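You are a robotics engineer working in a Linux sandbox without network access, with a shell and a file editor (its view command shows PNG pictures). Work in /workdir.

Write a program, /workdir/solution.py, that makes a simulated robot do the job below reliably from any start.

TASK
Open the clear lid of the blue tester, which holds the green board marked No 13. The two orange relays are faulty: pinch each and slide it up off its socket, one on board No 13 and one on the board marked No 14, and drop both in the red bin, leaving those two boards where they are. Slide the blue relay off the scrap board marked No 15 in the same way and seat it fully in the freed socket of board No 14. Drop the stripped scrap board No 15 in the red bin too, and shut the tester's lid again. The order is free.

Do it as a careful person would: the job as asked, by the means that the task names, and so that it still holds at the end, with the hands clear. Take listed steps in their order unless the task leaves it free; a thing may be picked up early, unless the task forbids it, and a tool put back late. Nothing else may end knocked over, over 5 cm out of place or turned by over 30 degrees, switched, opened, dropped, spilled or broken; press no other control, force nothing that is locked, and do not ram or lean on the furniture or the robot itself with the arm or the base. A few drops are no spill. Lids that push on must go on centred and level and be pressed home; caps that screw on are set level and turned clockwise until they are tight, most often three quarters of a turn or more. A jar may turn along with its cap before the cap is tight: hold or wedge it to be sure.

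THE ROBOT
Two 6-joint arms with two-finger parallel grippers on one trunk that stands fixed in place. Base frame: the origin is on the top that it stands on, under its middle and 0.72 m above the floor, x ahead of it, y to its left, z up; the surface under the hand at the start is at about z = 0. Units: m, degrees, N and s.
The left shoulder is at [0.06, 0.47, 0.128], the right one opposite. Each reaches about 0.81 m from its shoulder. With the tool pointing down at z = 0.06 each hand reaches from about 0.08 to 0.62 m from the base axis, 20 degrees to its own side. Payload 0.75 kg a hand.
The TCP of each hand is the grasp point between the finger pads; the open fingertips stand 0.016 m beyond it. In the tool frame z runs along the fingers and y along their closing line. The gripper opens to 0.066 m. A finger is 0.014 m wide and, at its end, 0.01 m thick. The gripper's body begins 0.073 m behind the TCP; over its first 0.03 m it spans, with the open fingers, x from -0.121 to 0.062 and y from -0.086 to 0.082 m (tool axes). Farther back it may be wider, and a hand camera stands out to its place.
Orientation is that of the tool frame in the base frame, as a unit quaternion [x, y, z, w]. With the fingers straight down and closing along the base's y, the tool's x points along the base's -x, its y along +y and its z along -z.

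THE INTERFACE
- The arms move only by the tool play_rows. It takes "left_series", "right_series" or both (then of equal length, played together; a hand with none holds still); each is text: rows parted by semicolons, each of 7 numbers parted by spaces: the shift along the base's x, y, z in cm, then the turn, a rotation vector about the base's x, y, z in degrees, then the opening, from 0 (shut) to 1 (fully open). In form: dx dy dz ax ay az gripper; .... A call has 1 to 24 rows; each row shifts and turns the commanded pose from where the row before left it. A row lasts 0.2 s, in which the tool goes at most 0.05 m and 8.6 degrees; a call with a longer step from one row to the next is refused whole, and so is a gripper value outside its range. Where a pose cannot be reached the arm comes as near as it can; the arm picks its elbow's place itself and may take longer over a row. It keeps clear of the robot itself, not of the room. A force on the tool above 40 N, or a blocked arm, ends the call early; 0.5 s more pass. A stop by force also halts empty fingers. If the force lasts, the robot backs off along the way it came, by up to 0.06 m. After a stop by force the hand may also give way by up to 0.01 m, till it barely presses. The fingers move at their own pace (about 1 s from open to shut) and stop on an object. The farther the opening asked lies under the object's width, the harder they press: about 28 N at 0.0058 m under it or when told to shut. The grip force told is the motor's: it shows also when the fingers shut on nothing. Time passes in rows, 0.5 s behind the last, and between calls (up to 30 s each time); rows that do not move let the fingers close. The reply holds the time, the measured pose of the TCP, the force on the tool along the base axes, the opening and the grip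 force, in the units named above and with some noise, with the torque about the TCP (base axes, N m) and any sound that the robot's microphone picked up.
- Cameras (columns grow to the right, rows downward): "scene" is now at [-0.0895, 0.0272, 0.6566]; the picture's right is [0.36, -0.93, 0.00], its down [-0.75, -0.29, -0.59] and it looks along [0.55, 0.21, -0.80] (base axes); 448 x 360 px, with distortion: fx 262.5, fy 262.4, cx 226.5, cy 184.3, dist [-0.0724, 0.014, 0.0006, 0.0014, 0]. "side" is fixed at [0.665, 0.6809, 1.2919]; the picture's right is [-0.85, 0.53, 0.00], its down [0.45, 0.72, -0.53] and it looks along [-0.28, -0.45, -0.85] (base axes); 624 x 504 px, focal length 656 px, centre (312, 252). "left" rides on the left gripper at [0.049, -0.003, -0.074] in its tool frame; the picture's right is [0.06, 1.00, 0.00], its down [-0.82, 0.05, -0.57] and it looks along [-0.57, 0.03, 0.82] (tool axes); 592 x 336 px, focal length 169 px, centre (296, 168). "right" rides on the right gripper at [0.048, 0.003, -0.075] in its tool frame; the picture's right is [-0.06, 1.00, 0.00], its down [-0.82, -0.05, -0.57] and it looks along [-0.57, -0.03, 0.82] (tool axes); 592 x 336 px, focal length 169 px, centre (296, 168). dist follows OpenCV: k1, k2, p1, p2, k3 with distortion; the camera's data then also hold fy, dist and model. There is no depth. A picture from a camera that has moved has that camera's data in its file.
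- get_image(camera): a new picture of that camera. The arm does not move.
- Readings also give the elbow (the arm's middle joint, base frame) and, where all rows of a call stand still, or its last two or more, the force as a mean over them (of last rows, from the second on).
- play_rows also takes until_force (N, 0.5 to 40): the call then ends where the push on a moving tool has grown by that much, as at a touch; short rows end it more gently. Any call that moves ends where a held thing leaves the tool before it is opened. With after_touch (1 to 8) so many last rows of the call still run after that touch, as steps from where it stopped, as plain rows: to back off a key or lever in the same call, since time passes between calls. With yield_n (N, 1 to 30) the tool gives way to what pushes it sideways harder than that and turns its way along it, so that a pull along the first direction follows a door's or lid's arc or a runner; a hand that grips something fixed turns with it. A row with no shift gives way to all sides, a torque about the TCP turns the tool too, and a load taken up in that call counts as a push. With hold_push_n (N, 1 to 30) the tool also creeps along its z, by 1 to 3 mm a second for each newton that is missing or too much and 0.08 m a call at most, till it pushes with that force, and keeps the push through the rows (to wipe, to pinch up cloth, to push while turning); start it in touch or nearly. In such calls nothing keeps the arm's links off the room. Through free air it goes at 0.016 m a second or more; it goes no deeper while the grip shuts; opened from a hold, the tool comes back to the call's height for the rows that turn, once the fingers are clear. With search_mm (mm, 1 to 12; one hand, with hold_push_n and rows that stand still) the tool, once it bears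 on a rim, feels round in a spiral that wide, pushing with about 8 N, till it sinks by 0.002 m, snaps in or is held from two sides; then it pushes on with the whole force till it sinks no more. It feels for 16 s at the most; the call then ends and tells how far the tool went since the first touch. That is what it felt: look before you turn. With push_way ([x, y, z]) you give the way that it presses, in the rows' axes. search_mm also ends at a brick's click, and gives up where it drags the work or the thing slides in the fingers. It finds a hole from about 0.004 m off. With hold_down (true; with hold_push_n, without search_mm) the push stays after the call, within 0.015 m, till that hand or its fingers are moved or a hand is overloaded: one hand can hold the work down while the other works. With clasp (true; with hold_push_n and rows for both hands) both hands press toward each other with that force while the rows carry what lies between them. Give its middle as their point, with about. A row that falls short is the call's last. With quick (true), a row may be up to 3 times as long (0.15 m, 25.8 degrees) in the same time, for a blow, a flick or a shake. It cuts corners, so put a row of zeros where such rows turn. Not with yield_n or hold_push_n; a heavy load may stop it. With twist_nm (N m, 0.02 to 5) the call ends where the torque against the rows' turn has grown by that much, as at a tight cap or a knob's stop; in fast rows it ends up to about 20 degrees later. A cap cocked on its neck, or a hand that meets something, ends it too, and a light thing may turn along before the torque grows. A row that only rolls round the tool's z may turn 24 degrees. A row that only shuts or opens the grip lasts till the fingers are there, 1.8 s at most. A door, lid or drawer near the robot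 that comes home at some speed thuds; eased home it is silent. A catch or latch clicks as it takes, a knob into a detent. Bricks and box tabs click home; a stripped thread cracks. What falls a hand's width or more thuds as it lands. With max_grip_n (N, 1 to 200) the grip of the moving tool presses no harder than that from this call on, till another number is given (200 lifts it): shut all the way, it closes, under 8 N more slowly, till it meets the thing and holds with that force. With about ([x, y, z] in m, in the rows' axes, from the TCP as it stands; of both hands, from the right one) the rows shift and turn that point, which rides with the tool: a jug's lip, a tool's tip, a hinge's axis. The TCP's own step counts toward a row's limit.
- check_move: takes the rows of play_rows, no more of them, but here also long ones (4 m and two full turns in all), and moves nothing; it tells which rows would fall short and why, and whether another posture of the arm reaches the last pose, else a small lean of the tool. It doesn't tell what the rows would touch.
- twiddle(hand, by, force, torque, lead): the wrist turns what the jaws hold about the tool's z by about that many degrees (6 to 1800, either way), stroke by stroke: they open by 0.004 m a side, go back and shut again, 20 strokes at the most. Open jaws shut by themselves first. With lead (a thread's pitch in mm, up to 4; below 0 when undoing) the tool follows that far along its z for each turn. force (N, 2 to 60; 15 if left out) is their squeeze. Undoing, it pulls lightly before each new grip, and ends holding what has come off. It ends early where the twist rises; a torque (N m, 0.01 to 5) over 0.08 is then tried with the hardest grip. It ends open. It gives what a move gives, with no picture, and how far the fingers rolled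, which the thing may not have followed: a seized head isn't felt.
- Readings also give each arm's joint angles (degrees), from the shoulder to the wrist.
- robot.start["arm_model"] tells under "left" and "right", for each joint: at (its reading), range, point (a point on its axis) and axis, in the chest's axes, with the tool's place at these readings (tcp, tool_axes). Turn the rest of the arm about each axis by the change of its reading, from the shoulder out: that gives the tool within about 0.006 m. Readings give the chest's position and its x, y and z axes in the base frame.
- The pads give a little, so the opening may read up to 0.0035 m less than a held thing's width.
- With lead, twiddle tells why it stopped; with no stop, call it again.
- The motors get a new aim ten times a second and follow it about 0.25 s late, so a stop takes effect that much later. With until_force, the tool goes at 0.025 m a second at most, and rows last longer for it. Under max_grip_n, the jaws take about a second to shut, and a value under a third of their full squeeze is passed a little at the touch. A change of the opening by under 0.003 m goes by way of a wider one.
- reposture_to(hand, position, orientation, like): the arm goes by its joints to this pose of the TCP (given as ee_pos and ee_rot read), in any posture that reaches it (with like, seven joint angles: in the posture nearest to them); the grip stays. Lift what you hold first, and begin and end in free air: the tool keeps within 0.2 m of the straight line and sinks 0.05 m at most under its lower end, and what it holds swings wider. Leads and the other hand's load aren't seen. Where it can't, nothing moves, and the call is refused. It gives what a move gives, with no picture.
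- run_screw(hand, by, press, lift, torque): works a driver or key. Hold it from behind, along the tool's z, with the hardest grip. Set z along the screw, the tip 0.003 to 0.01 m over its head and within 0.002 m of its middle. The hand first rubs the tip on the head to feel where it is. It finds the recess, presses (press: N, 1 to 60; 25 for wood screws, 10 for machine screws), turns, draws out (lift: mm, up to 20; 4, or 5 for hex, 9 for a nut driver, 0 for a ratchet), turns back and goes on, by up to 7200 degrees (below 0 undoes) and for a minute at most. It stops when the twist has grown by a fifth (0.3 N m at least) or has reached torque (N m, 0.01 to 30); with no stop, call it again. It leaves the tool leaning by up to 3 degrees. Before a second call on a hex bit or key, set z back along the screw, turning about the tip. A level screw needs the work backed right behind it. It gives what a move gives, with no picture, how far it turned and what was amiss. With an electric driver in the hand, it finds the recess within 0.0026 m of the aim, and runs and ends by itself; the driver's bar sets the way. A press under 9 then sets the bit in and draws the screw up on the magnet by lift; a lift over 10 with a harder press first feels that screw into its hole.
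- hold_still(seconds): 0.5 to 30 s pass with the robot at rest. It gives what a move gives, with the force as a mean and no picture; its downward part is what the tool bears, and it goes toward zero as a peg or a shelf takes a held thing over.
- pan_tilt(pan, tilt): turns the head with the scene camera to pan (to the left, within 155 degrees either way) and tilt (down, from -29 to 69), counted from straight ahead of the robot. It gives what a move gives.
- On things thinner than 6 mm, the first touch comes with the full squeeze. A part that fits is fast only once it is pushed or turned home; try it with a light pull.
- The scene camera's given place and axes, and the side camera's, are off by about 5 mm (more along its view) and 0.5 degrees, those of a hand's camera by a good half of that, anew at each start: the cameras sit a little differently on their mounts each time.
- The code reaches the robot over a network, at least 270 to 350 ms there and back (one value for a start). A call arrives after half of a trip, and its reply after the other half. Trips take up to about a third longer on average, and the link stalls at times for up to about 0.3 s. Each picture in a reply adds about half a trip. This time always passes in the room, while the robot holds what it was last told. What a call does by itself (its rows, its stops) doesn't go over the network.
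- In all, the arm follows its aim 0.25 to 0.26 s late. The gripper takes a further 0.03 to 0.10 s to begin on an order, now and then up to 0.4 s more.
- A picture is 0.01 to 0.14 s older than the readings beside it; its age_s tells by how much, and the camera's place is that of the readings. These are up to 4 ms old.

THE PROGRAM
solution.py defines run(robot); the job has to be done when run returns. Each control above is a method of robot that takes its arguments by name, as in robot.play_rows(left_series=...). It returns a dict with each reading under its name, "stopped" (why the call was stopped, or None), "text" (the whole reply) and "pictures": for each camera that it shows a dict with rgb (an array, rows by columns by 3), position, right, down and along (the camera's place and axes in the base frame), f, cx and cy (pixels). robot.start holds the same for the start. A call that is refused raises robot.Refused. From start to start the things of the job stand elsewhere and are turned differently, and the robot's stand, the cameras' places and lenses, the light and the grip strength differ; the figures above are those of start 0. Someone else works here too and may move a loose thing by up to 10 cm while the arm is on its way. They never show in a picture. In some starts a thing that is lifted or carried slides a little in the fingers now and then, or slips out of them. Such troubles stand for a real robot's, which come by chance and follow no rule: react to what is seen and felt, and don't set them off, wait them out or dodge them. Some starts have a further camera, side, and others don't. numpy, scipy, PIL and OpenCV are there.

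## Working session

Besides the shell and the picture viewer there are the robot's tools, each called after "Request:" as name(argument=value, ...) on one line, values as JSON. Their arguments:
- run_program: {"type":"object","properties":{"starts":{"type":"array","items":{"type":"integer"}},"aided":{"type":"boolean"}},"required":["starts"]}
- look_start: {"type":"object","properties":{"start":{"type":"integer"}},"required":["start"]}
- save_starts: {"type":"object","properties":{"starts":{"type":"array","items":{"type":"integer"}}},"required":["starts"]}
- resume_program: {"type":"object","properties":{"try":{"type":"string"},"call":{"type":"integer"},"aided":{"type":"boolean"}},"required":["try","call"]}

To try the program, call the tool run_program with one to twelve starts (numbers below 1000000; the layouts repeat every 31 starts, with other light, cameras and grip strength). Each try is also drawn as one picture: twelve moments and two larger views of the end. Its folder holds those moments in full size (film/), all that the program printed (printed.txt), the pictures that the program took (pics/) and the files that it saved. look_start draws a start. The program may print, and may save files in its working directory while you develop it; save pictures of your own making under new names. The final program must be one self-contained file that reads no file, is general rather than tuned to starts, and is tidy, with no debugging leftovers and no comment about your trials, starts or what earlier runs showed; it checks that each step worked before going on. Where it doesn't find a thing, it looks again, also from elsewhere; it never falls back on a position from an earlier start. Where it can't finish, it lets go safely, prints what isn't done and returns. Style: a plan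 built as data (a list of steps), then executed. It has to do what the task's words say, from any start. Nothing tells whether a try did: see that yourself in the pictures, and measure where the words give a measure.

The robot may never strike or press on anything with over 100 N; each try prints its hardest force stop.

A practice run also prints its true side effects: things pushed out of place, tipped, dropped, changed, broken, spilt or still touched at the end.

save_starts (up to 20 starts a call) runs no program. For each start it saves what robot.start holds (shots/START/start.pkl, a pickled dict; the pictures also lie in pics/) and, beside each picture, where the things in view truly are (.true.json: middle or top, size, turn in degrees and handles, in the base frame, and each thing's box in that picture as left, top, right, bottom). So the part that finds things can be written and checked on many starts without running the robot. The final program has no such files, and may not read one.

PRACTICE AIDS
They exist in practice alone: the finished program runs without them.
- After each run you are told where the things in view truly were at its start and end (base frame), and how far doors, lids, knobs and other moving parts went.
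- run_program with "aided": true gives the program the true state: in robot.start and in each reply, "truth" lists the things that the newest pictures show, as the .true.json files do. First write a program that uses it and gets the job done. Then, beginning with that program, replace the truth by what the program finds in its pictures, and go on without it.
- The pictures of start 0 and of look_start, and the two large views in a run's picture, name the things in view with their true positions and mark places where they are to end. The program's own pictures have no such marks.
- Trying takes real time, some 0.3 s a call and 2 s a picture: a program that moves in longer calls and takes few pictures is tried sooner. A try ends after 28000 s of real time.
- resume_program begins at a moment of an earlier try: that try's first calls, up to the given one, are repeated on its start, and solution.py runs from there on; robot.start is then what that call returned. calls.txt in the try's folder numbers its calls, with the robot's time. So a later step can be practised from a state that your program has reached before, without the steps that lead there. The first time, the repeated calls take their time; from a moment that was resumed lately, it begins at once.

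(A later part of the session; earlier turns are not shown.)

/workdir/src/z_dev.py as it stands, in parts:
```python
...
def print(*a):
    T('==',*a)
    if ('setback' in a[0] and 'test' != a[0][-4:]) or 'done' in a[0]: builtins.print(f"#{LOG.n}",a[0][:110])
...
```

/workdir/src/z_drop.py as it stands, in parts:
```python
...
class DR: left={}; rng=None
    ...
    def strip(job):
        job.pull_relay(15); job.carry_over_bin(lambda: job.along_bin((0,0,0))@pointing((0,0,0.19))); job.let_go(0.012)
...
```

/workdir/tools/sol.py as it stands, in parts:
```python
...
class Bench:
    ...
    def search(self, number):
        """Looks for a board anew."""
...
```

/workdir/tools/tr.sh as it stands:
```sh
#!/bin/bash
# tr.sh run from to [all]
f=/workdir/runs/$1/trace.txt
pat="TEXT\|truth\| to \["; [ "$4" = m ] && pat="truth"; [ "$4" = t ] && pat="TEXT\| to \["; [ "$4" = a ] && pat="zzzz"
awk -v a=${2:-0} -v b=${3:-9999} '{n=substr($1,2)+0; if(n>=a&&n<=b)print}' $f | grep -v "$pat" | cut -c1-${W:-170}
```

Request:
run_program(starts=[0,2,5,8,10,12,18,20,25,29], aided=true)

```text
start 0: the program ran to its end; ended at 1960 s after 750 calls; force stops 0; side effects: none; picture: runs/032_start0/film.png
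truly, at the start (base frame, m): tester lid middle [0.386, 0.42, 0.089], turned to -0.0 degrees (shut 0.0, open 85.0); relay middle [0.392, 0.472, 0.069], turned -90.0 degrees; reject bin middle [0.317, -0.035, 0.063], turned 85.0 degrees; relay middle [0.222, 0.202, 0.017], turned -90.0 degrees; relay middle [0.382, 0.202, 0.017], turned -90.0 degrees; relay socket of board No 14 top [0.222, 0.202, 0.002], turned -90.0 degrees; circuit board middle [0.38, 0.15, 0.01], turned -90.0 degrees; lid middle [0.43, -0.47, 0.236], turned -90.0 degrees; deionised water bottle middle [0.43, -0.47, 0.122], turned -90.0 degrees; antistatic brush middle [0.27, -0.5, 0.018], turned -90.0 degrees; tester power switch middle [0.267, 0.335, 0.071], turned to 0.0 degrees (shut 0.0, open 90.0); tester start button middle [0.267, 0.385, 0.061], slid to -0.0 (shut 0.0, open 0.004); spare gripper jaw middle [0.26, -0.41, 0.006], turned -90.0 degrees; circuit board middle [0.435, -0.66, 0.064], turned -90.0 degrees; circuit board middle [0.39, 0.42, 0.062], turned -90.0 degrees; stock bin middle [0.315, -0.245, 0.063], turned -90.0 degrees
truly, at the end (base frame, m): tester lid middle [0.386, 0.42, 0.089], turned to -0.0 degrees (shut 0.0, open 85.0); relay middle [0.392, 0.472, 0.069], turned -90.0 degrees; reject bin middle [0.317, -0.04, 0.063], turned 85.0 degrees; relay middle [0.222, 0.206, 0.017], turned -90.0 degrees; relay middle [0.336, -0.083, 0.019], turned -62.0 degrees; relay socket of board No 14 top [0.221, 0.207, 0.002], turned -90.0 degrees; circuit board middle [0.258, 0.114, 0.02], turned -175.0 degrees; lid middle [0.43, -0.47, 0.236], turned -90.0 degrees; board tester plug middle [0.558, 0.1, 0.046], turned -90.0 degrees; board tester cord middle [0.513, 0.198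, 0.009]; circuit board middle [0.22, 0.155, 0.01], turned -90.0 degrees; deionised water bottle middle [0.43, -0.47, 0.122], turned -90.0 degrees; tester power switch middle [0.267, 0.335, 0.071], turned to 0.0 degrees (shut 0.0, open 90.0); antistatic brush middle [0.27, -0.5, 0.018], turned -90.0 degrees; tester start button middle [0.267, 0.385, 0.061], slid to -0.0 (shut 0.0, open 0.004); spare gripper jaw middle [0.26, -0.41, 0.006], turned -90.0 degrees
truly, parts that move: tester lid turns from 0 (shut) to 85 (open) degrees: -0 at the start, -0 to -0 on the way, -0 at the end; tester power switch turns from 0 (shut) to 90 (open) degrees: 0 at the start, 0 to 0 on the way, 0 at the end; tester start button slides from 0 (shut) to 4 (open) mm: -0 at the start, -0 to -0 on the way, -0 at the end; loader magazine door turns from 0 (shut) to 90 (open) degrees: 0 at the start, 0 to 0 on the way, 0 at the end
#55 REL 0.41 z0.19 [0.354, 0.139, 0.02]-139.0/6 [0.22, 0.15, 0.01]-90.0/0
#84 REL 0.62 z0.20 [0.295, 0.08, 0.058]175.0/59 [0.22, 0.15, 0.01]-90.0/0
#150 REL 0.70 z0.21 [0.266, 0.095, 0.044]175.0/36 [0.22, 0.154, 0.01]-89.0/0
#215 REL 0.58 z0.16 [0.258, 0.114, 0.02]-175.0/166 [0.22, 0.155, 0.01]-90.0/0
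#270   setback: board No 15 was not found
#324   setback: board No 15 was not found
#378   setback: board No 15 was not found
#432   setback: board No 15 was not found
#486   setback: board No 15 was not found
#540   setback: board No 15 was not found
#591   setback: board No 15 was not found
#642   setback: board No 15 was not found
#693   setback: board No 15 was not found
#747   setback: board No 15 was not found
#750 Not done: drop board No 15 in the bin

start 2: the program ran to its end; ended at 412 s after 167 calls; force stops 0; side effects: reject bin is still touched; picture: runs/032_start2/film.png
truly, at the start (base frame, m): tester lid middle [0.386, 0.37, 0.089], turned to -0.0 degrees (shut 0.0, open 85.0); relay middle [0.392, 0.422, 0.069], turned -90.0 degrees; reject bin middle [0.406, -0.095, 0.063], turned 85.0 degrees; relay middle [0.222, 0.152, 0.017], turned -90.0 degrees; relay middle [0.382, 0.152, 0.017], turned -90.0 degrees; relay socket of board No 14 top [0.222, 0.152, 0.002], turned -90.0 degrees; circuit board middle [0.38, 0.1, 0.01], turned -90.0 degrees; lid middle [0.43, -0.52, 0.236], turned -90.0 degrees; deionised water bottle middle [0.43, -0.52, 0.122], turned -90.0 degrees; tester power switch middle [0.267, 0.285, 0.071], turned to 0.0 degrees (shut 0.0, open 90.0); tester start button middle [0.267, 0.335, 0.061], slid to -0.0 (shut 0.0, open 0.004); antistatic brush middle [0.27, -0.55, 0.018], turned -90.0 degrees; spare gripper jaw middle [0.26, -0.46, 0.006], turned -90.0 degrees; stock bin middle [0.315, -0.295, 0.063], turned -90.0 degrees; circuit board middle [0.39, 0.37, 0.062], turned -90.0 degrees; relay middle [0.29, -0.321, 0.019], turned -92.0 degrees
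truly, at the end (base frame, m): tester lid middle [0.386, 0.37, 0.089], turned to -0.0 degrees (shut 0.0, open 85.0); relay middle [0.392, 0.422, 0.069], turned -90.0 degrees; reject bin middle [0.407, -0.104, 0.063], turned 88.0 degrees; relay middle [0.222, 0.152, 0.017], turned -90.0 degrees; relay middle [0.428, -0.072, 0.029], turned -59.0 degrees; relay socket of board No 14 top [0.222, 0.152, 0.002], turned -90.0 degrees; circuit board middle [0.42, 0.142, 0.014], turned -100.0 degrees; board tester cord middle [0.513, 0.148, 0.009]; lid middle [0.43, -0.52, 0.236], turned -90.0 degrees; circuit board middle [0.22, 0.1, 0.01], turned -90.0 degrees; tester power switch middle [0.267, 0.285, 0.071], turned to 0.0 degrees (shut 0.0, open 90.0); board tester plug middle [0.558, 0.05, 0.046], turned -90.0 degrees; tester start button middle [0.267, 0.335, 0.061], slid to -0.0 (shut 0.0, open 0.004); circuit board middle [0.39, 0.37, 0.062], turned -90.0 degrees; board tester middle [0.355, 0.37, 0.035], turned -90.0 degrees; deionised water bottle middle [0.43, -0.52, 0.122], turned -90.0 degrees
truly, parts that move: tester lid turns from 0 (shut) to 85 (open) degrees: -0 at the start, -0 to -0 on the way, -0 at the end; tester power switch turns from 0 (shut) to 90 (open) degrees: 0 at the start, 0 to 0 on the way, 0 at the end; tester start button slides from 0 (shut) to 4 (open) mm: -0 at the start, -0 to -0 on the way, -0 at the end; loader magazine door turns from 0 (shut) to 90 (open) degrees: 0 at the start, 0 to 0 on the way, 0 at the end
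#58 REL 0.44 z0.19 [0.477, 0.018, 0.073]-95.0/59 [0.22, 0.1, 0.01]-90.0/0
#123   setback: a pose is out of reach
#126   setback: a pose is out of reach
#129   setback: a pose is out of reach
#132   setback: a pose is out of reach
#135   setback: a pose is out of reach
#138   setback: a pose is out of reach
#141   setback: a pose is out of reach
#144   setback: a pose is out of reach
#147   setback: a pose is out of reach
#150   setback: a pose is out of reach
#153   setback: a pose is out of reach
#156   setback: a pose is out of reach
#159   setback: a pose is out of reach
#167 Not done: drop board No 15 in the bin

start 5: the program ran to its end; ended at 410 s after 182 calls; force stops 0; side effects: blue relay was dropped, not set down; picture: runs/032_start5/film.png
truly, at the start (base frame, m): tester lid middle [0.386, 0.42, 0.089], turned to -0.0 degrees (shut 0.0, open 85.0); relay middle [0.392, 0.472, 0.069], turned -90.0 degrees; reject bin middle [0.249, -0.049, 0.063], turned -74.0 degrees; relay middle [0.222, 0.202, 0.017], turned -90.0 degrees; relay middle [0.382, 0.202, 0.017], turned -90.0 degrees; relay socket of board No 14 top [0.222, 0.202, 0.002], turned -90.0 degrees; circuit board middle [0.38, 0.15, 0.01], turned -90.0 degrees; lid middle [0.43, -0.47, 0.236], turned -90.0 degrees; deionised water bottle middle [0.43, -0.47, 0.122], turned -90.0 degrees; tester power switch middle [0.267, 0.335, 0.071], turned to 0.0 degrees (shut 0.0, open 90.0); tester start button middle [0.267, 0.385, 0.061], slid to -0.0 (shut 0.0, open 0.004); antistatic brush middle [0.27, -0.5, 0.018], turned -90.0 degrees; spare gripper jaw middle [0.26, -0.41, 0.006], turned -90.0 degrees; circuit board middle [0.39, 0.42, 0.062], turned -90.0 degrees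; board tester middle [0.355, 0.42, 0.035], turned -90.0 degrees; circuit board middle [0.435, -0.66, 0.064], turned -90.0 degrees
truly, at the end (base frame, m): tester lid middle [0.386, 0.42, 0.089], turned to -0.0 degrees (shut 0.0, open 85.0); relay middle [0.392, 0.472, 0.069], turned -90.0 degrees; reject bin middle [0.248, -0.05, 0.063], turned -74.0 degrees; relay middle [0.222, 0.202, 0.017], turned -90.0 degrees; relay middle [0.269, -0.056, 0.019], turned -27.0 degrees; relay socket of board No 14 top [0.222, 0.202, 0.002], turned -90.0 degrees; circuit board middle [0.219, -0.049, 0.037], turned -161.0 degrees; lid middle [0.43, -0.47, 0.236], turned -90.0 degrees; deionised water bottle middle [0.43, -0.47, 0.122], turned -90.0 degrees; relay middle [0.285, -0.217, 0.019], turned -100.0 degrees; circuit board middle [0.22, 0.15, 0.01], turned -90.0 degrees; stock bin middle [0.315, -0.245, 0.063], turned -90.0 degrees; antistatic brush middle [0.27, -0.5, 0.018], turned -90.0 degrees; relay middle [0.29, -0.271, 0.019], turned -92.0 degrees; relay middle [0.365, -0.219, 0.019], turned -84.0 degrees; spare gripper jaw middle [0.26, -0.41, 0.006], turned -90.0 degrees
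truly, parts that move: tester lid turns from 0 (shut) to 85 (open) degrees: -0 at the start, -0 to -0 on the way, -0 at the end; tester power switch turns from 0 (shut) to 90 (open) degrees: 0 at the start, 0 to 0 on the way, 0 at the end; tester start button slides from 0 (shut) to 4 (open) mm: -0 at the start, -0 to -0 on the way, -0 at the end; loader magazine door turns from 0 (shut) to 90 (open) degrees: 0 at the start, 0 to 0 on the way, 0 at the end
#56 REL 0.50 z0.20 [0.413, 0.087, 0.01]-154.0/0 [0.22, 0.15, 0.01]-90.0/0
#85 REL 0.35 z0.18 [0.436, 0.036, 0.01]-158.0/0 [0.22, 0.15, 0.01]-90.0/0
#114 REL 0.63 z0.19 [0.433, 0.036, 0.01]-162.0/0 [0.22, 0.15, 0.01]-90.0/0
#142 REL 0.53 z0.19 [0.43, 0.028, 0.01]-163.0/0 [0.22, 0.15, 0.01]-90.0/0
#182 All done.

start 8: the program ran to its end; ended at 561 s after 226 calls; force stops 0; side effects: blue relay was dropped, not set down; picture: runs/032_start8/film.png
truly, at the start (base frame, m): tester lid middle [0.386, 0.47, 0.089], turned to -0.0 degrees (shut 0.0, open 85.0); relay middle [0.392, 0.522, 0.069], turned -90.0 degrees; reject bin middle [0.358, 0.017, 0.063], turned 94.0 degrees; relay middle [0.222, 0.252, 0.017], turned -90.0 degrees; relay middle [0.382, 0.252, 0.017], turned -90.0 degrees; relay socket of board No 14 top [0.222, 0.252, 0.002], turned -90.0 degrees; circuit board middle [0.38, 0.2, 0.01], turned -90.0 degrees; lid middle [0.43, -0.42, 0.236], turned -90.0 degrees; tester power switch middle [0.267, 0.385, 0.071], turned to 0.0 degrees (shut 0.0, open 90.0); deionised water bottle middle [0.43, -0.42, 0.122], turned -90.0 degrees; tester start button middle [0.267, 0.435, 0.061], slid to -0.0 (shut 0.0, open 0.004); antistatic brush middle [0.27, -0.45, 0.018], turned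 -90.0 degrees; circuit board middle [0.39, 0.47, 0.062], turned -90.0 degrees; circuit board middle [0.435, -0.61, 0.064], turned -90.0 degrees; board tester middle [0.355, 0.47, 0.035], turned -90.0 degrees; spare gripper jaw middle [0.26, -0.36, 0.006], turned -90.0 degrees
truly, at the end (base frame, m): tester lid middle [0.386, 0.47, 0.089], turned to -0.0 degrees (shut 0.0, open 85.0); relay middle [0.392, 0.522, 0.069], turned -90.0 degrees; reject bin middle [0.358, 0.015, 0.063], turned 93.0 degrees; relay middle [0.222, 0.252, 0.017], turned -90.0 degrees; relay middle [0.357, 0.011, 0.019], turned -85.0 degrees; relay socket of board No 14 top [0.222, 0.252, 0.002], turned -90.0 degrees; circuit board middle [0.346, 0.035, 0.041], turned -177.0 degrees; lid middle [0.43, -0.42, 0.236], turned -90.0 degrees; circuit board middle [0.22, 0.2, 0.01], turned -90.0 degrees; deionised water bottle middle [0.43, -0.42, 0.122], turned -90.0 degrees; relay middle [0.285, -0.167, 0.019], turned -100.0 degrees; stock bin middle [0.315, -0.195, 0.063], turned -90.0 degrees; relay middle [0.365, -0.169, 0.019], turned -84.0 degrees; antistatic brush middle [0.27, -0.45, 0.018], turned -90.0 degrees; relay middle [0.29, -0.221, 0.019], turned -92.0 degrees; circuit board middle [0.435, -0.61, 0.064], turned -90.0 degrees
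truly, parts that move: tester lid turns from 0 (shut) to 85 (open) degrees: -0 at the start, -0 to -0 on the way, -0 at the end; tester power switch turns from 0 (shut) to 90 (open) degrees: 0 at the start, 0 to 0 on the way, 0 at the end; tester start button slides from 0 (shut) to 4 (open) mm: -0 at the start, -0 to -0 on the way, -0 at the end; loader magazine door turns from 0 (shut) to 90 (open) degrees: 0 at the start, 0 to 0 on the way, 0 at the end
#62 REL 0.58 z0.19 [0.409, 0.178, 0.01]-85.0/0 [0.22, 0.2, 0.01]-90.0/0
#92 REL 0.34 z0.19 [0.438, 0.128, 0.077]-87.0/67 [0.22, 0.2, 0.01]-90.0/0
#155 REL 0.54 z0.21 [0.402, 0.171, 0.01]-86.0/0 [0.22, 0.2, 0.01]-90.0/0
#184 REL 0.71 z0.19 [0.358, 0.174, 0.01]-85.0/0 [0.22, 0.2, 0.01]-90.0/0
#226 All done.

start 10: the program crashed; ended at 71 s after 33 calls; force stops 0; side effects: none; picture: runs/032_start10/film.png
truly, at the start (base frame, m): tester lid middle [0.386, 0.42, 0.089], turned to -0.0 degrees (shut 0.0, open 85.0); relay middle [0.392, 0.472, 0.069], turned -90.0 degrees; reject bin middle [0.252, -0.057, 0.063], turned 90.0 degrees; relay middle [0.222, 0.202, 0.017], turned -90.0 degrees; relay middle [0.382, 0.202, 0.017], turned -90.0 degrees; relay socket of board No 14 top [0.222, 0.202, 0.002], turned -90.0 degrees; circuit board middle [0.38, 0.15, 0.01], turned -90.0 degrees; lid middle [0.43, -0.47, 0.236], turned -90.0 degrees; deionised water bottle middle [0.43, -0.47, 0.122], turned -90.0 degrees; tester power switch middle [0.267, 0.335, 0.071], turned to 0.0 degrees (shut 0.0, open 90.0); tester start button middle [0.267, 0.385, 0.061], slid to -0.0 (shut 0.0, open 0.004); circuit board middle [0.39, 0.42, 0.062], turned -90.0 degrees; antistatic brush middle [0.27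, -0.5, 0.018], turned -90.0 degrees; board tester middle [0.355, 0.42, 0.035], turned -90.0 degrees; spare gripper jaw middle [0.26, -0.41, 0.006], turned -90.0 degrees; circuit board middle [0.435, -0.66, 0.064], turned -90.0 degrees
truly, at the end (base frame, m): tester lid middle [0.386, 0.42, 0.089], turned to -0.0 degrees (shut 0.0, open 85.0); relay middle [0.392, 0.472, 0.069], turned -90.0 degrees; reject bin middle [0.252, -0.057, 0.063], turned 90.0 degrees; relay middle [0.222, 0.202, 0.017], turned -90.0 degrees; relay middle [0.382, 0.203, 0.017], turned -90.0 degrees; relay socket of board No 14 top [0.222, 0.202, 0.002], turned -90.0 degrees; circuit board middle [0.38, 0.15, 0.01], turned -90.0 degrees; lid middle [0.43, -0.47, 0.236], turned -90.0 degrees; board tester cord middle [0.513, 0.198, 0.009]; tester power switch middle [0.267, 0.335, 0.071], turned to 0.0 degrees (shut 0.0, open 90.0); board tester plug middle [0.558, 0.1, 0.046], turned -90.0 degrees; circuit board middle [0.22, 0.15, 0.01], turned -90.0 degrees; tester start button middle [0.267, 0.385, 0.061], slid to -0.0 (shut 0.0, open 0.004); circuit board middle [0.39, 0.42, 0.062], turned -90.0 degrees; board tester middle [0.355, 0.42, 0.035], turned -90.0 degrees; deionised water bottle middle [0.43, -0.47, 0.122], turned -90.0 degrees
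truly, parts that move: tester lid turns from 0 (shut) to 85 (open) degrees: -0 at the start, -0 to -0 on the way, -0 at the end; tester power switch turns from 0 (shut) to 90 (open) degrees: 0 at the start, 0 to 0 on the way, 0 at the end; tester start button slides from 0 (shut) to 4 (open) mm: -0 at the start, -0 to -0 on the way, -0 at the end
#29   setback: stopped in row 16 (left hand): the held thing left the tool; the commanded pose is now the measured
Traceback (most recent call last):
  File "solution.py", line 1405, in run
    def run(robot): _run(Proxy(robot))
                    ~~~~^^^^^^^^^^^^^^
  File "solution.py", line 1354, in run
    if job.perform(*step):
       ~~~~~~~~~~~^^^^^^^
  File "solution.py", line 1326, in perform
    step(self, *arguments)
    ~~~~^^^^^^^^^^^^^^^^^^
  File "solution.py", line 1442, in strip
    job.pull_relay(15); job.carry_over_bin(lambda: job.along_bin((0,0,0))@pointing((0,0,0.19))); job.let_go(0.012)
    ~~~~~~~~~~~~~~^^^^
  File "solution.py", line 1095, in pull_relay
    colour = self.sockets[number]
             ~~~~~~~~~~~~^^^^^^^^
KeyError: 15

start 12: the program ran to its end; ended at 618 s after 266 calls; force stops 14, the hardest at 50 N; side effects: dusty board is still touched; blue relay was dropped, not set down; picture: runs/032_start12/film.png
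truly, at the start (base frame, m): tester lid middle [0.386, 0.47, 0.089], turned to -0.0 degrees (shut 0.0, open 85.0); relay middle [0.392, 0.522, 0.069], turned -90.0 degrees; reject bin middle [0.441, -0.016, 0.063], turned 84.0 degrees; relay middle [0.222, 0.252, 0.017], turned -90.0 degrees; relay middle [0.382, 0.252, 0.017], turned -90.0 degrees; relay socket of board No 14 top [0.222, 0.252, 0.002], turned -90.0 degrees; circuit board middle [0.38, 0.2, 0.01], turned -90.0 degrees; lid middle [0.43, -0.42, 0.236], turned -90.0 degrees; tester power switch middle [0.267, 0.385, 0.071], turned to 0.0 degrees (shut 0.0, open 90.0); deionised water bottle middle [0.43, -0.42, 0.122], turned -90.0 degrees; tester start button middle [0.267, 0.435, 0.061], slid to -0.0 (shut 0.0, open 0.004); circuit board middle [0.39, 0.47, 0.062], turned -90.0 degrees; antistatic brush middle [0.27, -0.45, 0.018], turned -90.0 degrees; board tester middle [0.355, 0.47, 0.035], turned -90.0 degrees; circuit board middle [0.435, -0.61, 0.064], turned -90.0 degrees; spare gripper jaw middle [0.26, -0.36, 0.006], turned -90.0 degrees
truly, at the end (base frame, m): tester lid middle [0.386, 0.47, 0.089], turned to -0.0 degrees (shut 0.0, open 85.0); relay middle [0.392, 0.522, 0.069], turned -90.0 degrees; reject bin middle [0.443, -0.018, 0.063], turned 84.0 degrees; relay middle [0.222, 0.252, 0.017], turned -90.0 degrees; relay middle [0.506, -0.01, 0.02], turned 1.0 degrees; relay socket of board No 14 top [0.222, 0.252, 0.002], turned -90.0 degrees; circuit board middle [0.457, 0.205, 0.046], turned 166.0 degrees; board tester plug middle [0.558, 0.15, 0.046], turned -90.0 degrees; board tester cord middle [0.513, 0.248, 0.009]; lid middle [0.43, -0.42, 0.236], turned -90.0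 degrees; circuit board middle [0.22, 0.2, 0.01], turned -90.0 degrees; deionised water bottle middle [0.43, -0.42, 0.122], turned -90.0 degrees; tester power switch middle [0.267, 0.385, 0.071], turned to 0.0 degrees (shut 0.0, open 90.0); circuit board middle [0.39, 0.47, 0.062], turned -90.0 degrees; antistatic brush middle [0.27, -0.45, 0.018], turned -90.0 degrees; board tester middle [0.355, 0.47, 0.035], turned -90.0 degrees
truly, parts that move: tester lid turns from 0 (shut) to 85 (open) degrees: -0 at the start, -0 to -0 on the way, -0 at the end; tester power switch turns from 0 (shut) to 90 (open) degrees: 0 at the start, 0 to 0 on the way, 0 at the end; tester start button slides from 0 (shut) to 4 (open) mm: -0 at the start, -0 to -0 on the way, -0 at the end; loader magazine door turns from 0 (shut) to 90 (open) degrees: 0 at the start, 0 to 0 on the way, 0 at the end
#57 REL 0.68 z0.22 [0.441, 0.167, 0.01]-122.0/0 [0.22, 0.2, 0.01]-90.0/0
#86 REL 0.63 z0.20 [0.362, 0.093, 0.059]175.0/73 [0.22, 0.2, 0.01]-90.0/0
#149   setback: a pose is out of reach
#152   setback: a pose is out of reach
#155   setback: a pose is out of reach
#158   setback: a pose is out of reach
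#161   setback: a pose is out of reach
#164   setback: a pose is out of reach
#167   setback: a pose is out of reach
#170   setback: a pose is out of reach
#173   setback: a pose is out of reach
#176   setback: a pose is out of reach
#179   setback: a pose is out of reach
#182   setback: a pose is out of reach
#188   setback: stopped in row 12 (left hand): the force on the tool passed its limit at 50 N (the readings are fro
#194   setback: stopped in row 12 (left hand): the force on the tool passed its limit at 50 N (the readings are fro
#200   setback: stopped in row 12 (left hand): the force on the tool passed its limit at 40 N (the readings are fro
#206   setback: stopped in row 13 (left hand): the force on the tool passed its limit at 48 N (the readings are fro
#212   setback: stopped in row 11 (left hand): the force on the tool passed its limit at 40 N (the readings are fro
#218   setback: stopped in row 10 (left hand): the force on the tool passed its limit at 40 N (the readings are fro
#224   setback: stopped in row 12 (left hand): the force on the tool passed its limit at 40 N (the readings are fro
#230   setback: stopped in row 9 (left hand): the force on the tool passed its limit at 40 N (the readings are from
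#236   setback: stopped in row 9 (left hand): the force on the tool passed its limit at 40 N (the readings are from
#242   setback: stopped in row 11 (left hand): the force on the tool passed its limit at 40 N (the readings are fro
#248   setback: stopped in row 8 (left hand): the force on the tool passed its limit at 40 N (the readings are from
#254   setback: stopped in row 11 (left hand): the force on the tool passed its limit at 40 N (the readings are fro
#260   setback: stopped in row 8 (left hand): the force on the tool passed its limit at 40 N (the readings are from
#266   setback: stopped in row 10 (left hand): the force on the tool passed its limit at 40 N (the readings are fro
#266 Not done: drop board No 15 in the bin

start 18: the program ran to its end; ended at 531 s after 216 calls; force stops 0; side effects: blue relay was dropped, not set down; picture: runs/032_start18/film.png
truly, at the start (base frame, m): tester lid middle [0.386, 0.42, 0.089], turned to -0.0 degrees (shut 0.0, open 85.0); relay middle [0.392, 0.472, 0.069], turned -90.0 degrees; reject bin middle [0.269, -0.024, 0.063], turned 91.0 degrees; relay middle [0.222, 0.202, 0.017], turned -90.0 degrees; relay middle [0.382, 0.202, 0.017], turned -90.0 degrees; relay socket of board No 14 top [0.222, 0.202, 0.002], turned -90.0 degrees; circuit board middle [0.38, 0.15, 0.01], turned -90.0 degrees; lid middle [0.43, -0.47, 0.236], turned -90.0 degrees; deionised water bottle middle [0.43, -0.47, 0.122], turned -90.0 degrees; tester power switch middle [0.267, 0.335, 0.071], turned to 0.0 degrees (shut 0.0, open 90.0); tester start button middle [0.267, 0.385, 0.061], slid to -0.0 (shut 0.0, open 0.004); circuit board middle [0.39, 0.42, 0.062], turned -90.0 degrees; board tester middle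 [0.355, 0.42, 0.035], turned -90.0 degrees; antistatic brush middle [0.27, -0.5, 0.018], turned -90.0 degrees; spare gripper jaw middle [0.26, -0.41, 0.006], turned -90.0 degrees; circuit board middle [0.435, -0.66, 0.064], turned -90.0 degrees
truly, at the end (base frame, m): tester lid middle [0.386, 0.42, 0.089], turned to -0.0 degrees (shut 0.0, open 85.0); relay middle [0.392, 0.472, 0.069], turned -90.0 degrees; reject bin middle [0.27, -0.028, 0.063], turned 89.0 degrees; relay middle [0.221, 0.203, 0.017], turned -89.0 degrees; relay middle [0.298, -0.059, 0.02], turned 166.0 degrees; relay socket of board No 14 top [0.221, 0.203, 0.002], turned -90.0 degrees; circuit board middle [0.241, -0.017, 0.036], turned -1.0 degrees; lid middle [0.43, -0.47, 0.236], turned -90.0 degrees; circuit board middle [0.219, 0.151, 0.01], turned -90.0 degrees; deionised water bottle middle [0.43, -0.47, 0.122], turned -90.0 degrees; relay middle [0.285, -0.217, 0.019], turned -100.0 degrees; antistatic brush middle [0.27, -0.5, 0.018], turned -90.0 degrees; stock bin middle [0.315, -0.245, 0.063], turned -90.0 degrees; spare gripper jaw middle [0.26, -0.41, 0.006], turned -90.0 degrees; relay middle [0.365, -0.219, 0.019], turned -84.0 degrees; relay middle [0.29, -0.271, 0.019], turned -92.0 degrees
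truly, parts that move: tester lid turns from 0 (shut) to 85 (open) degrees: -0 at the start, -0 to -0 on the way, -0 at the end; tester power switch turns from 0 (shut) to 90 (open) degrees: 0 at the start, 0 to 0 on the way, 0 at the end; tester start button slides from 0 (shut) to 4 (open) mm: -0 at the start, -0 to -0 on the way, -0 at the end
#57 REL 0.67 z0.19 [0.362, 0.131, 0.01]-89.0/0 [0.22, 0.15, 0.01]-90.0/0
#87 REL 0.73 z0.19 [0.348, 0.132, 0.01]-89.0/0 [0.22, 0.15, 0.01]-90.0/0
#117 REL 0.73 z0.19 [0.327, 0.109, 0.073]-73.0/48 [0.22, 0.15, 0.01]-90.0/0
#178 REL 0.75 z0.17 [0.347, 0.131, 0.01]-88.0/0 [0.219, 0.151, 0.01]-90.0/0
#216 All done.

start 20: the program ran to its end; ended at 1560 s after 728 calls; force stops 0; side effects: blue relay was dropped, not set down; picture: runs/032_start20/film.png
truly, at the start (base frame, m): tester lid middle [0.386, 0.47, 0.089], turned to -0.0 degrees (shut 0.0, open 85.0); relay middle [0.392, 0.522, 0.069], turned -90.0 degrees; reject bin middle [0.336, -0.002, 0.063], turned -90.0 degrees; relay middle [0.222, 0.252, 0.017], turned -90.0 degrees; relay middle [0.382, 0.252, 0.017], turned -90.0 degrees; relay socket of board No 14 top [0.222, 0.252, 0.002], turned -90.0 degrees; circuit board middle [0.38, 0.2, 0.01], turned -90.0 degrees; lid middle [0.43, -0.42, 0.236], turned -90.0 degrees; tester power switch middle [0.267, 0.385, 0.071], turned to 0.0 degrees (shut 0.0, open 90.0); deionised water bottle middle [0.43, -0.42, 0.122], turned -90.0 degrees; tester start button middle [0.267, 0.435, 0.061], slid to -0.0 (shut 0.0, open 0.004); antistatic brush middle [0.27, -0.45, 0.018], turned -90.0 degrees; circuit board middle [0.39, 0.47, 0.062], turned -90.0 degrees; board tester middle [0.355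, 0.47, 0.035], turned -90.0 degrees; circuit board middle [0.435, -0.61, 0.064], turned -90.0 degrees; spare gripper jaw middle [0.26, -0.36, 0.006], turned -90.0 degrees
truly, at the end (base frame, m): tester lid middle [0.386, 0.47, 0.089], turned to -0.0 degrees (shut 0.0, open 85.0); relay middle [0.392, 0.522, 0.069], turned -90.0 degrees; reject bin middle [0.336, -0.002, 0.063], turned -90.0 degrees; relay middle [0.222, 0.252, 0.017], turned -90.0 degrees; relay middle [0.372, -0.002, 0.02], turned -1.0 degrees; relay socket of board No 14 top [0.222, 0.252, 0.002], turned -90.0 degrees; circuit board middle [0.286, 0.16, 0.011], turned -179.0 degrees; lid middle [0.43, -0.42, 0.236], turned -90.0 degrees; board tester plug middle [0.558, 0.15, 0.046], turned -90.0 degrees; board tester cord middle [0.513, 0.248, 0.009]; deionised water bottle middle [0.43, -0.42, 0.122], turned -90.0 degrees; circuit board middle [0.22, 0.2, 0.01], turned -90.0 degrees; antistatic brush middle [0.27, -0.45, 0.018], turned -90.0 degrees; tester power switch middle [0.267, 0.385, 0.071], turned to 0.0 degrees (shut 0.0, open 90.0); loader magazine door middle [0.662, -0.017, 0.303], turned to 0.0 degrees (shut 0.0, open 90.0); circuit board middle [0.435, -0.61, 0.064], turned -90.0 degrees
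truly, parts that move: tester lid turns from 0 (shut) to 85 (open) degrees: -0 at the start, -0 to -0 on the way, -0 at the end; tester power switch turns from 0 (shut) to 90 (open) degrees: 0 at the start, 0 to 0 on the way, 0 at the end; tester start button slides from 0 (shut) to 4 (open) mm: -0 at the start, -0 to -0 on the way, -0 at the end; loader magazine door turns from 0 (shut) to 90 (open) degrees: 0 at the start, 0 to 0 on the way, 0 at the end
#57 REL 0.32 z0.22 [0.286, 0.16, 0.011]-179.0/173 [0.22, 0.2, 0.01]-90.0/0
#113   setback: board No 15 was not found
#164   setback: board No 15 was not found
#215   setback: board No 15 was not found
#266   setback: board No 15 was not found
#317   setback: board No 15 was not found
#368   setback: board No 15 was not found
#419   setback: board No 15 was not found
#470   setback: board No 15 was not found
#521   setback: board No 15 was not found
#572   setback: board No 15 was not found
#623   setback: board No 15 was not found
#674   setback: board No 15 was not found
#725   setback: board No 15 was not found
#728 Not done: drop board No 15 in the bin

start 25: the program ran to its end; ended at 1672 s after 741 calls; force stops 0; side effects: blue relay was dropped, not set down; picture: runs/032_start25/film.png
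truly, at the start (base frame, m): tester lid middle [0.386, 0.37, 0.089], turned to -0.0 degrees (shut 0.0, open 85.0); relay middle [0.392, 0.422, 0.069], turned -90.0 degrees; reject bin middle [0.265, -0.102, 0.063], turned 97.0 degrees; relay middle [0.222, 0.152, 0.017], turned -90.0 degrees; relay middle [0.382, 0.152, 0.017], turned -90.0 degrees; relay socket of board No 14 top [0.222, 0.152, 0.002], turned -90.0 degrees; circuit board middle [0.38, 0.1, 0.01], turned -90.0 degrees; lid middle [0.43, -0.52, 0.236], turned -90.0 degrees; deionised water bottle middle [0.43, -0.52, 0.122], turned -90.0 degrees; tester start button middle [0.267, 0.335, 0.061], slid to -0.0 (shut 0.0, open 0.004); tester power switch middle [0.267, 0.285, 0.071], turned to 0.0 degrees (shut 0.0, open 90.0); circuit board middle [0.39, 0.37, 0.062], turned -90.0 degrees; board tester middle [0.355, 0.37, 0.035], turned -90.0 degrees; antistatic brush middle [0.27, -0.55, 0.018], turned -90.0 degrees; spare gripper jaw middle [0.26, -0.46, 0.006], turned -90.0 degrees; stock bin middle [0.315, -0.295, 0.063], turned -90.0 degrees
truly, at the end (base frame, m): tester lid middle [0.386, 0.37, 0.089], turned to -0.0 degrees (shut 0.0, open 85.0); relay middle [0.392, 0.422, 0.069], turned -90.0 degrees; reject bin middle [0.266, -0.106, 0.063], turned 97.0 degrees; relay middle [0.222, 0.152, 0.017], turned -90.0 degrees; relay middle [0.257, -0.103, 0.019], turned 115.0 degrees; relay socket of board No 14 top [0.222, 0.152, 0.002], turned -90.0 degrees; circuit board middle [0.262, 0.081, 0.016], turned 168.0 degrees; lid middle [0.43, -0.52, 0.236], turned -90.0 degrees; circuit board middle [0.22, 0.1, 0.01], turned -90.0 degrees; tester power switch middle [0.267, 0.285, 0.071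], turned to 0.0 degrees (shut 0.0, open 90.0); deionised water bottle middle [0.43, -0.52, 0.122], turned -90.0 degrees; board tester plug middle [0.558, 0.05, 0.046], turned -90.0 degrees; board tester cord middle [0.513, 0.148, 0.009]; tester start button middle [0.267, 0.335, 0.061], slid to -0.0 (shut 0.0, open 0.004); antistatic brush middle [0.27, -0.55, 0.018], turned -90.0 degrees; spare gripper jaw middle [0.26, -0.46, 0.006], turned -90.0 degrees
truly, parts that move: tester lid turns from 0 (shut) to 85 (open) degrees: -0 at the start, -0 to -0 on the way, -0 at the end; tester start button slides from 0 (shut) to 4 (open) mm: -0 at the start, -0 to -0 on the way, -0 at the end; tester power switch turns from 0 (shut) to 90 (open) degrees: 0 at the start, 0 to 0 on the way, 0 at the end
#59 REL 0.29 z0.19 [0.291, -0.009, 0.06]-173.0/83 [0.22, 0.1, 0.01]-90.0/0
#125 REL 0.57 z0.26 [0.282, -0.009, 0.208]-180.0/82 [0.22, 0.1, 0.01]-90.0/0
#177   setback: board No 15 was not found
#228   setback: board No 15 was not found
#279   setback: board No 15 was not found
#330   setback: board No 15 was not found
#381   setback: board No 15 was not found
#432   setback: board No 15 was not found
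#483   setback: board No 15 was not found
#534   setback: board No 15 was not found
#585   setback: board No 15 was not found
#636   setback: board No 15 was not found
#687   setback: board No 15 was not found
#738   setback: board No 15 was not found
#741 Not done: drop board No 15 in the bin

start 29: the program ran to its end; ended at 448 s after 194 calls; force stops 0; side effects: blue relay was dropped, not set down; picture: runs/032_start29/film.png
truly, at the start (base frame, m): tester lid middle [0.386, 0.42, 0.089], turned to -0.0 degrees (shut 0.0, open 85.0); relay middle [0.392, 0.472, 0.069], turned -90.0 degrees; reject bin middle [0.393, -0.038, 0.063], turned 86.0 degrees; relay middle [0.222, 0.202, 0.017], turned -90.0 degrees; relay middle [0.382, 0.202, 0.017], turned -90.0 degrees; relay socket of board No 14 top [0.222, 0.202, 0.002], turned -90.0 degrees; circuit board middle [0.38, 0.15, 0.01], turned -90.0 degrees; lid middle [0.43, -0.47, 0.236], turned -90.0 degrees; deionised water bottle middle [0.43, -0.47, 0.122], turned -90.0 degrees; tester power switch middle [0.267, 0.335, 0.071], turned to 0.0 degrees (shut 0.0, open 90.0); tester start button middle [0.267, 0.385, 0.061], slid to -0.0 (shut 0.0, open 0.004); antistatic brush middle [0.27, -0.5, 0.018], turned -90.0 degrees; spare gripper jaw middle [0.26, -0.41, 0.006], turned -90.0 degrees; circuit board middle [0.39, 0.42, 0.062], turned -90.0 degrees; circuit board middle [0.435, -0.66, 0.064], turned -90.0 degrees; board tester middle [0.355, 0.42, 0.035], turned -90.0 degrees
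truly, at the end (base frame, m): tester lid middle [0.386, 0.42, 0.089], turned to -0.0 degrees (shut 0.0, open 85.0); relay middle [0.392, 0.472, 0.069], turned -90.0 degrees; reject bin middle [0.393, -0.039, 0.063], turned 86.0 degrees; relay middle [0.222, 0.202, 0.017], turned -90.0 degrees; relay middle [0.353, -0.067, 0.02], turned 95.0 degrees; relay socket of board No 14 top [0.221, 0.202, 0.002], turned -90.0 degrees; circuit board middle [0.364, -0.047, 0.028], turned 0.0 degrees; lid middle [0.43, -0.47, 0.236], turned -90.0 degrees; deionised water bottle middle [0.43, -0.47, 0.122], turned -90.0 degrees; circuit board middle [0.219, 0.15, 0.01], turned -90.0 degrees; relay middle [0.285, -0.217, 0.019], turned -100.0 degrees; relay middle [0.365, -0.219, 0.019], turned -84.0 degrees; stock bin middle [0.315, -0.245, 0.063], turned -90.0 degrees; board tester plug middle [0.558, 0.1, 0.046], turned -90.0 degrees; antistatic brush middle [0.27, -0.5, 0.018], turned -90.0 degrees; relay middle [0.29, -0.271, 0.019], turned -92.0 degrees
truly, parts that move: tester lid turns from 0 (shut) to 85 (open) degrees: -0 at the start, -0 to -0 on the way, -0 at the end; tester power switch turns from 0 (shut) to 90 (open) degrees: 0 at the start, 0 to 0 on the way, 0 at the end; tester start button slides from 0 (shut) to 4 (open) mm: -0 at the start, -0 to -0 on the way, -0 at the end; loader magazine door turns from 0 (shut) to 90 (open) degrees: 0 at the start, 0 to 0 on the way, 0 at the end
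#56 REL 0.73 z0.19 [0.416, 0.117, 0.01]-94.0/0 [0.22, 0.15, 0.01]-90.0/0
#87 REL 0.26 z0.19 [0.471, 0.057, 0.078]-94.0/72 [0.22, 0.15, 0.01]-90.0/0
#152 REL 0.51 z0.23 [0.34, 0.113, 0.012]168.0/1 [0.219, 0.15, 0.01]-90.0/0
#186 REL 0.30 z0.22 [0.364, -0.047, 0.028]0.0/163 [0.219, 0.15, 0.01]-90.0/0
#194 All done.
```

```bash
cd /workdir; python3 - <<'EOF'
import glob,re,numpy as np
seen=set()
for f in sorted(glob.glob('runs/0*/trace.txt')):
    L=open(f).read().split('\n'); step=''; tos=[]
    for i,l in enumerate(L):
        if '==' in l and 'setback' not in l: step=l.split('==')[1].strip()
        m=re.match(r'#(\d+) t(\d+)  to \[([^\]]*)\].* op ([\d.]+)',l)
        if m: tos.append((int(m[1]),int(m[2]),np.array(m[3].split(),float),float(m[4])))
        if 'TEXT' in l and 'left the tool' in l and tos:
            n,t=map(int,re.match(r'#(\d+) t(\d+)',l).groups())
            row=re.search(r'row (\d+)',l)[1]
            nxt=[re.match(r'#(\d+) t(\d+)  to \[([^\]]*)\]',x) for x in L[i:]]; nxt=[x for x in nxt if x][:1]
            op=tos[-1][3]; k=len(tos)-1
            while k>0 and abs(tos[k][3]-op)<4 : k-=1
            g=tos[k]
            p=np.array(nxt[0][3].split(),float)-(0,0,60) if nxt else g[2]
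            print(f.split('/')[1],step[:22].replace(' ','_'),'op%.0f'%op,'dt',t-g[1],'glides',len(tos)-1-k,'row',row,'moved',(p-g[2]).round(0))
EOF
```

```text
012_start6 drop_the_relay_of_boar op31 dt 16 glides 3 row 10 moved [-54. -64.  74.]
013_start12 seat_the_blue_relay_on op31 dt 14 glides 3 row 12 moved [-157.   -1.   18.]
014_start12 drop_the_relay_of_boar op28 dt 13 glides 3 row 1 moved [ 0.  0. 20.]
015_start19 drop_the_relay_of_boar op31 dt 15 glides 3 row 9 moved [-49. -86.  98.]
015_start26 drop_board_No_15_in_th op11 dt 17 glides 3 row 9 moved [ -0.  -8. 136.]
016_start5 drop_the_relay_of_boar op31 dt 14 glides 3 row 9 moved [-25. -54.  56.]
017_start6 strip op31 dt 17 glides 3 row 11 moved [-68. -92.  64.]
020_start21 seat_the_blue_relay_on op49 dt 17 glides 3 row 18 moved [-109.   39.   35.]
022_start58 drop_the_relay_of_boar op31 dt 9 glides 2 row 10 moved [ 1. -1. 29.]
022_start58 drop_the_relay_of_boar op32 dt 12 glides 3 row 1 moved [-12.   2.  37.]
022_start58 seat_the_blue_relay_on op50 dt 10 glides 2 row 15 moved [25. -7. 34.]
022_start58 seat_the_blue_relay_on op49 dt 16 glides 3 row 18 moved [-118. -134.   32.]
022_start58 seat_the_blue_relay_on op31 dt 15 glides 3 row 16 moved [ 23. 107.  51.]
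022_start9 drop_the_relay_of_boar op31 dt 9 glides 2 row 14 moved [-0. -0. 40.]
023_start66 drop_the_relay_of_boar op31 dt 17 glides 3 row 17 moved [ 103. -124.  143.]
023_start66 drop_board_No_15_in_th op13 dt 9 glides 2 row 12 moved [-0. -0. 32.]
023_start70 drop_the_relay_of_boar op31 dt 9 glides 2 row 15 moved [-37.  -0.  28.]
024_start71 drop_the_relay_of_boar op31 dt 15 glides 3 row 11 moved [ 51. -91.  80.]
024_start77 drop_board_No_15_in_th op13 dt 16 glides 3 row 10 moved [ -7. -37. 155.]
024_start79 seat_the_blue_relay_on op31 dt 10 glides 2 row 16 moved [ 0.  2. 37.]
025_start3 drop_board_No_15_in_th op13 dt 17 glides 3 row 11 moved [  7. -33. 159.]
025_start3 drop_board_No_15_in_th op14 dt 9 glides 2 row 12 moved [ 1. -2. 34.]
026_start13 prepare op31 dt 17 glides 3 row 12 moved [-153.   50.   49.]
026_start13 seat_the_blue_relay_on op49 dt 17 glides 3 row 19 moved [-63.   9. 122.]
032_start10 strip op31 dt 10 glides 2 row 16 moved [ 0. -0. 37.]
```

```bash
cd /workdir; W=200 tools/tr.sh 032_start12 136 152 m; W=260 tools/tr.sh 032_start12 182 196 m; W=150 tools/tr.sh 032_start2 108 126 m;  W=150 tools/tr.sh 032_start2 158 170 m
```

```text
#136 t330     board 9 None
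#136 t330     board 52 [362.7  87.   37.6][-61.3 -56.7 -85.8]
#137 t330 TEXT ['every row is in reach']
#139 t346  to [391.7 143.3  96.6] lean 74 err [-2.1 -1.9 -2.2][ 0.3  0.1 -0.2] op 45.3
#141 t348     board 66 [-23.1  -5.    4.4][-1.5  0.4 -1.8]
#142 t352  to [350.  112.1  90.6] lean 76 err [-0.8 -0.9  1.2][ 0.1 -0.3 -0.2] op 38.0
#143 t352     board 56 [ 1.8 -3.   1.3][-0.5 -0.3 -0.4]
#144 t355  to [336.8  90.4  85.7] lean 76 err [-0.4 -0.2 -0.4][ 0.  -0.1  0.1] op 38.0
#146 t359  to [336.8  89.7  90.7] lean 76 err [ 1.5 -0.9 -1.4][ 0.1 -0.3  0.1] op 10.2
#147 t361  to [336.8  89.7  95.7] lean 76 err [-0.4 -0.2 -1.4][ 0.  -0.2 -0. ] op 10.2
#148 t365  to [336.8  89.7 126.7] lean 76 err [-1.2  0.2  1.2][ 0.1 -0.3  0.1] op 10.2
#149 t365     watch_bin False 0.53 [457.8 -38.5   0. ][ 0.   0.  -6.5]
#149 t365 ==   setback: a pose is out of reach
#150 t371  to [347.5 105.2 132.8] lean 76 err [-0.7 -1.6  0.1][0.2 0.  0.1] op 10.2
#152 t372     watch_bin False 0.53 [457.8 -38.5   0. ][ 0.   0.  -6.5]
#152 t372 ==   setback: a pose is out of reach
#182 t432     watch_bin False 0.53 [457.8 -38.5   0. ][ 0.   0.  -6.5]
#182 t432 ==   setback: a pose is out of reach
#183 t437  to [479.5 278.5 179.6] lean 74 err [-0.3  1.  -0.5][ 0.3 -0.1 -0.2] op 10.2
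#185 t438 TEXT ['every row is in reach']
#187 t449  to [440.  215.   39.8] lean 27 err [ 4.1 -3.7 19.6][-1.2 -1.9  0.5] op 10.2
#188 t452 TEXT ['stopped in row 12 (left hand): the force on the tool passed its limit at 50 N (the readings are from after the stop); the commanded pose is now the measured one']
#188 t452 ==   setback: stopped in row 12 (left hand): the force on the tool passed its limit at 50 N (the readings are from after the stop); the commanded pose is now the measured one
#190 t455  to [453.4 206.4  73.2] lean 23 err [-0.7  0.9 -6.8][ 0.4  0.9 -0.3] op 10.2
#192 t456 TEXT ['every row is in reach']
#193 t462  to [440.  200.   39.8] lean 27 err [ 3.5 -0.6 19.5][-1.  -2.1  0.5] op 10.2
#194 t465 TEXT ['stopped in row 12 (left hand): the force on the tool passed its limit at 50 N (the readings are from after the stop); the commanded pose is now the measured one']
#194 t465 ==   setback: stopped in row 12 (left hand): the force on the tool passed its limit at 50 N (the readings are from after the stop); the commanded pose is now the measured one
#196 t468  to [454.2 192.2  73. ] lean 23 err [-1.1  0.7 -8.4][ 0.6  1.1 -0.2] op 10.2
#109 t257  to [424.7  23.8 160. ] lean 35 err [ 0.6  0.5 -3.8][ 0.4  0.4 -0.1] op 45.3
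#111 t257     board 0 None
#111 t257     board 0 None
#111 t257     board 5 None
#111 t257     board 66 [473.4  11.2  61.8][-55.8   2.8  -4.5]
#112 t257 TEXT ['every row is in reach']
#113 t274  to [433.8  58.4 129. ] lean 29 err [ 1.3  0.3 -0.4][-0.  -0.2 -0.3] op 45.3
#115 t276     board 45 [ 0.2 -0.9 -0.9][-0.2 -0.1 -0. ]
#116 t280  to [432.3  40.9  97.2] lean 29 err [ 0.8  1.  -0.8][ 0.2 -0.1  0.1] op 38.1
#117 t280     board 39 [-0.1 -2.5  1.6][-0.1 -0.2 -0.2]
#118 t284  to [431.   26.5  76.7] lean 29 err [-0.2  1.4 -0.2][0.2 0.  0.1] op 38.1
#120 t288  to [430.7  27.9  80.6] lean 29 err [-0.3  0.  -0.7][0.1 0.5 0.2] op 11.2
#121 t290  to [430.7  27.9  85.6] lean 29 err [-0.5  0.5 -4. ][0.3 0.3 0.2] op 11.2
#122 t294  to [430.7  27.9 116.6] lean 29 err [-0.7  0.9 -2.8][ 0.3  0.3 -0.2] op 11.2
#123 t294     watch_bin False 0.61 [ 415.3 -110.8    0. ][ 0.  0. -4.]
#123 t294 ==   setback: a pose is out of reach
#124 t301  to [431.   38.3 131.4] lean 29 err [-0.1 -0.3 -0.5][-0.   0.1  0.2] op 11.2
#126 t302     watch_bin False 0.61 [ 415.3 -110.8    0. ][ 0.  0. -4.]
#126 t302 ==   setback: a pose is out of reach
#159 t386     watch_bin False 0.61 [ 415.3 -110.8    0. ][ 0.  0. -4.]
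#159 t386 ==   setback: a pose is out of reach
#160 t392  to [448.7 161.5 349.6] lean 31 err [-0.9  0.6  1.5][-0.1 -0.3  0.3] op 11.2
#162 t394 TEXT ['every row is in reach']
#164 t405  to [380.  155.   41.2] lean 27 err [-1.8 -2.2 -0.9][-0.6  0.3 -0.2] op 11.2
#165 t408  to [380.  155.   21.2] lean 27 err [-0.8 -3.6  5.2][-1.  -0.2  0. ] op 11.1
#167 t412  to [377.9 130.   71.1] lean 26 err [-0.6 -0.8 -2.1][0.  0.4 0.3] op 27.3
#167 t412 == Not done: drop board No 15 in the bin
```

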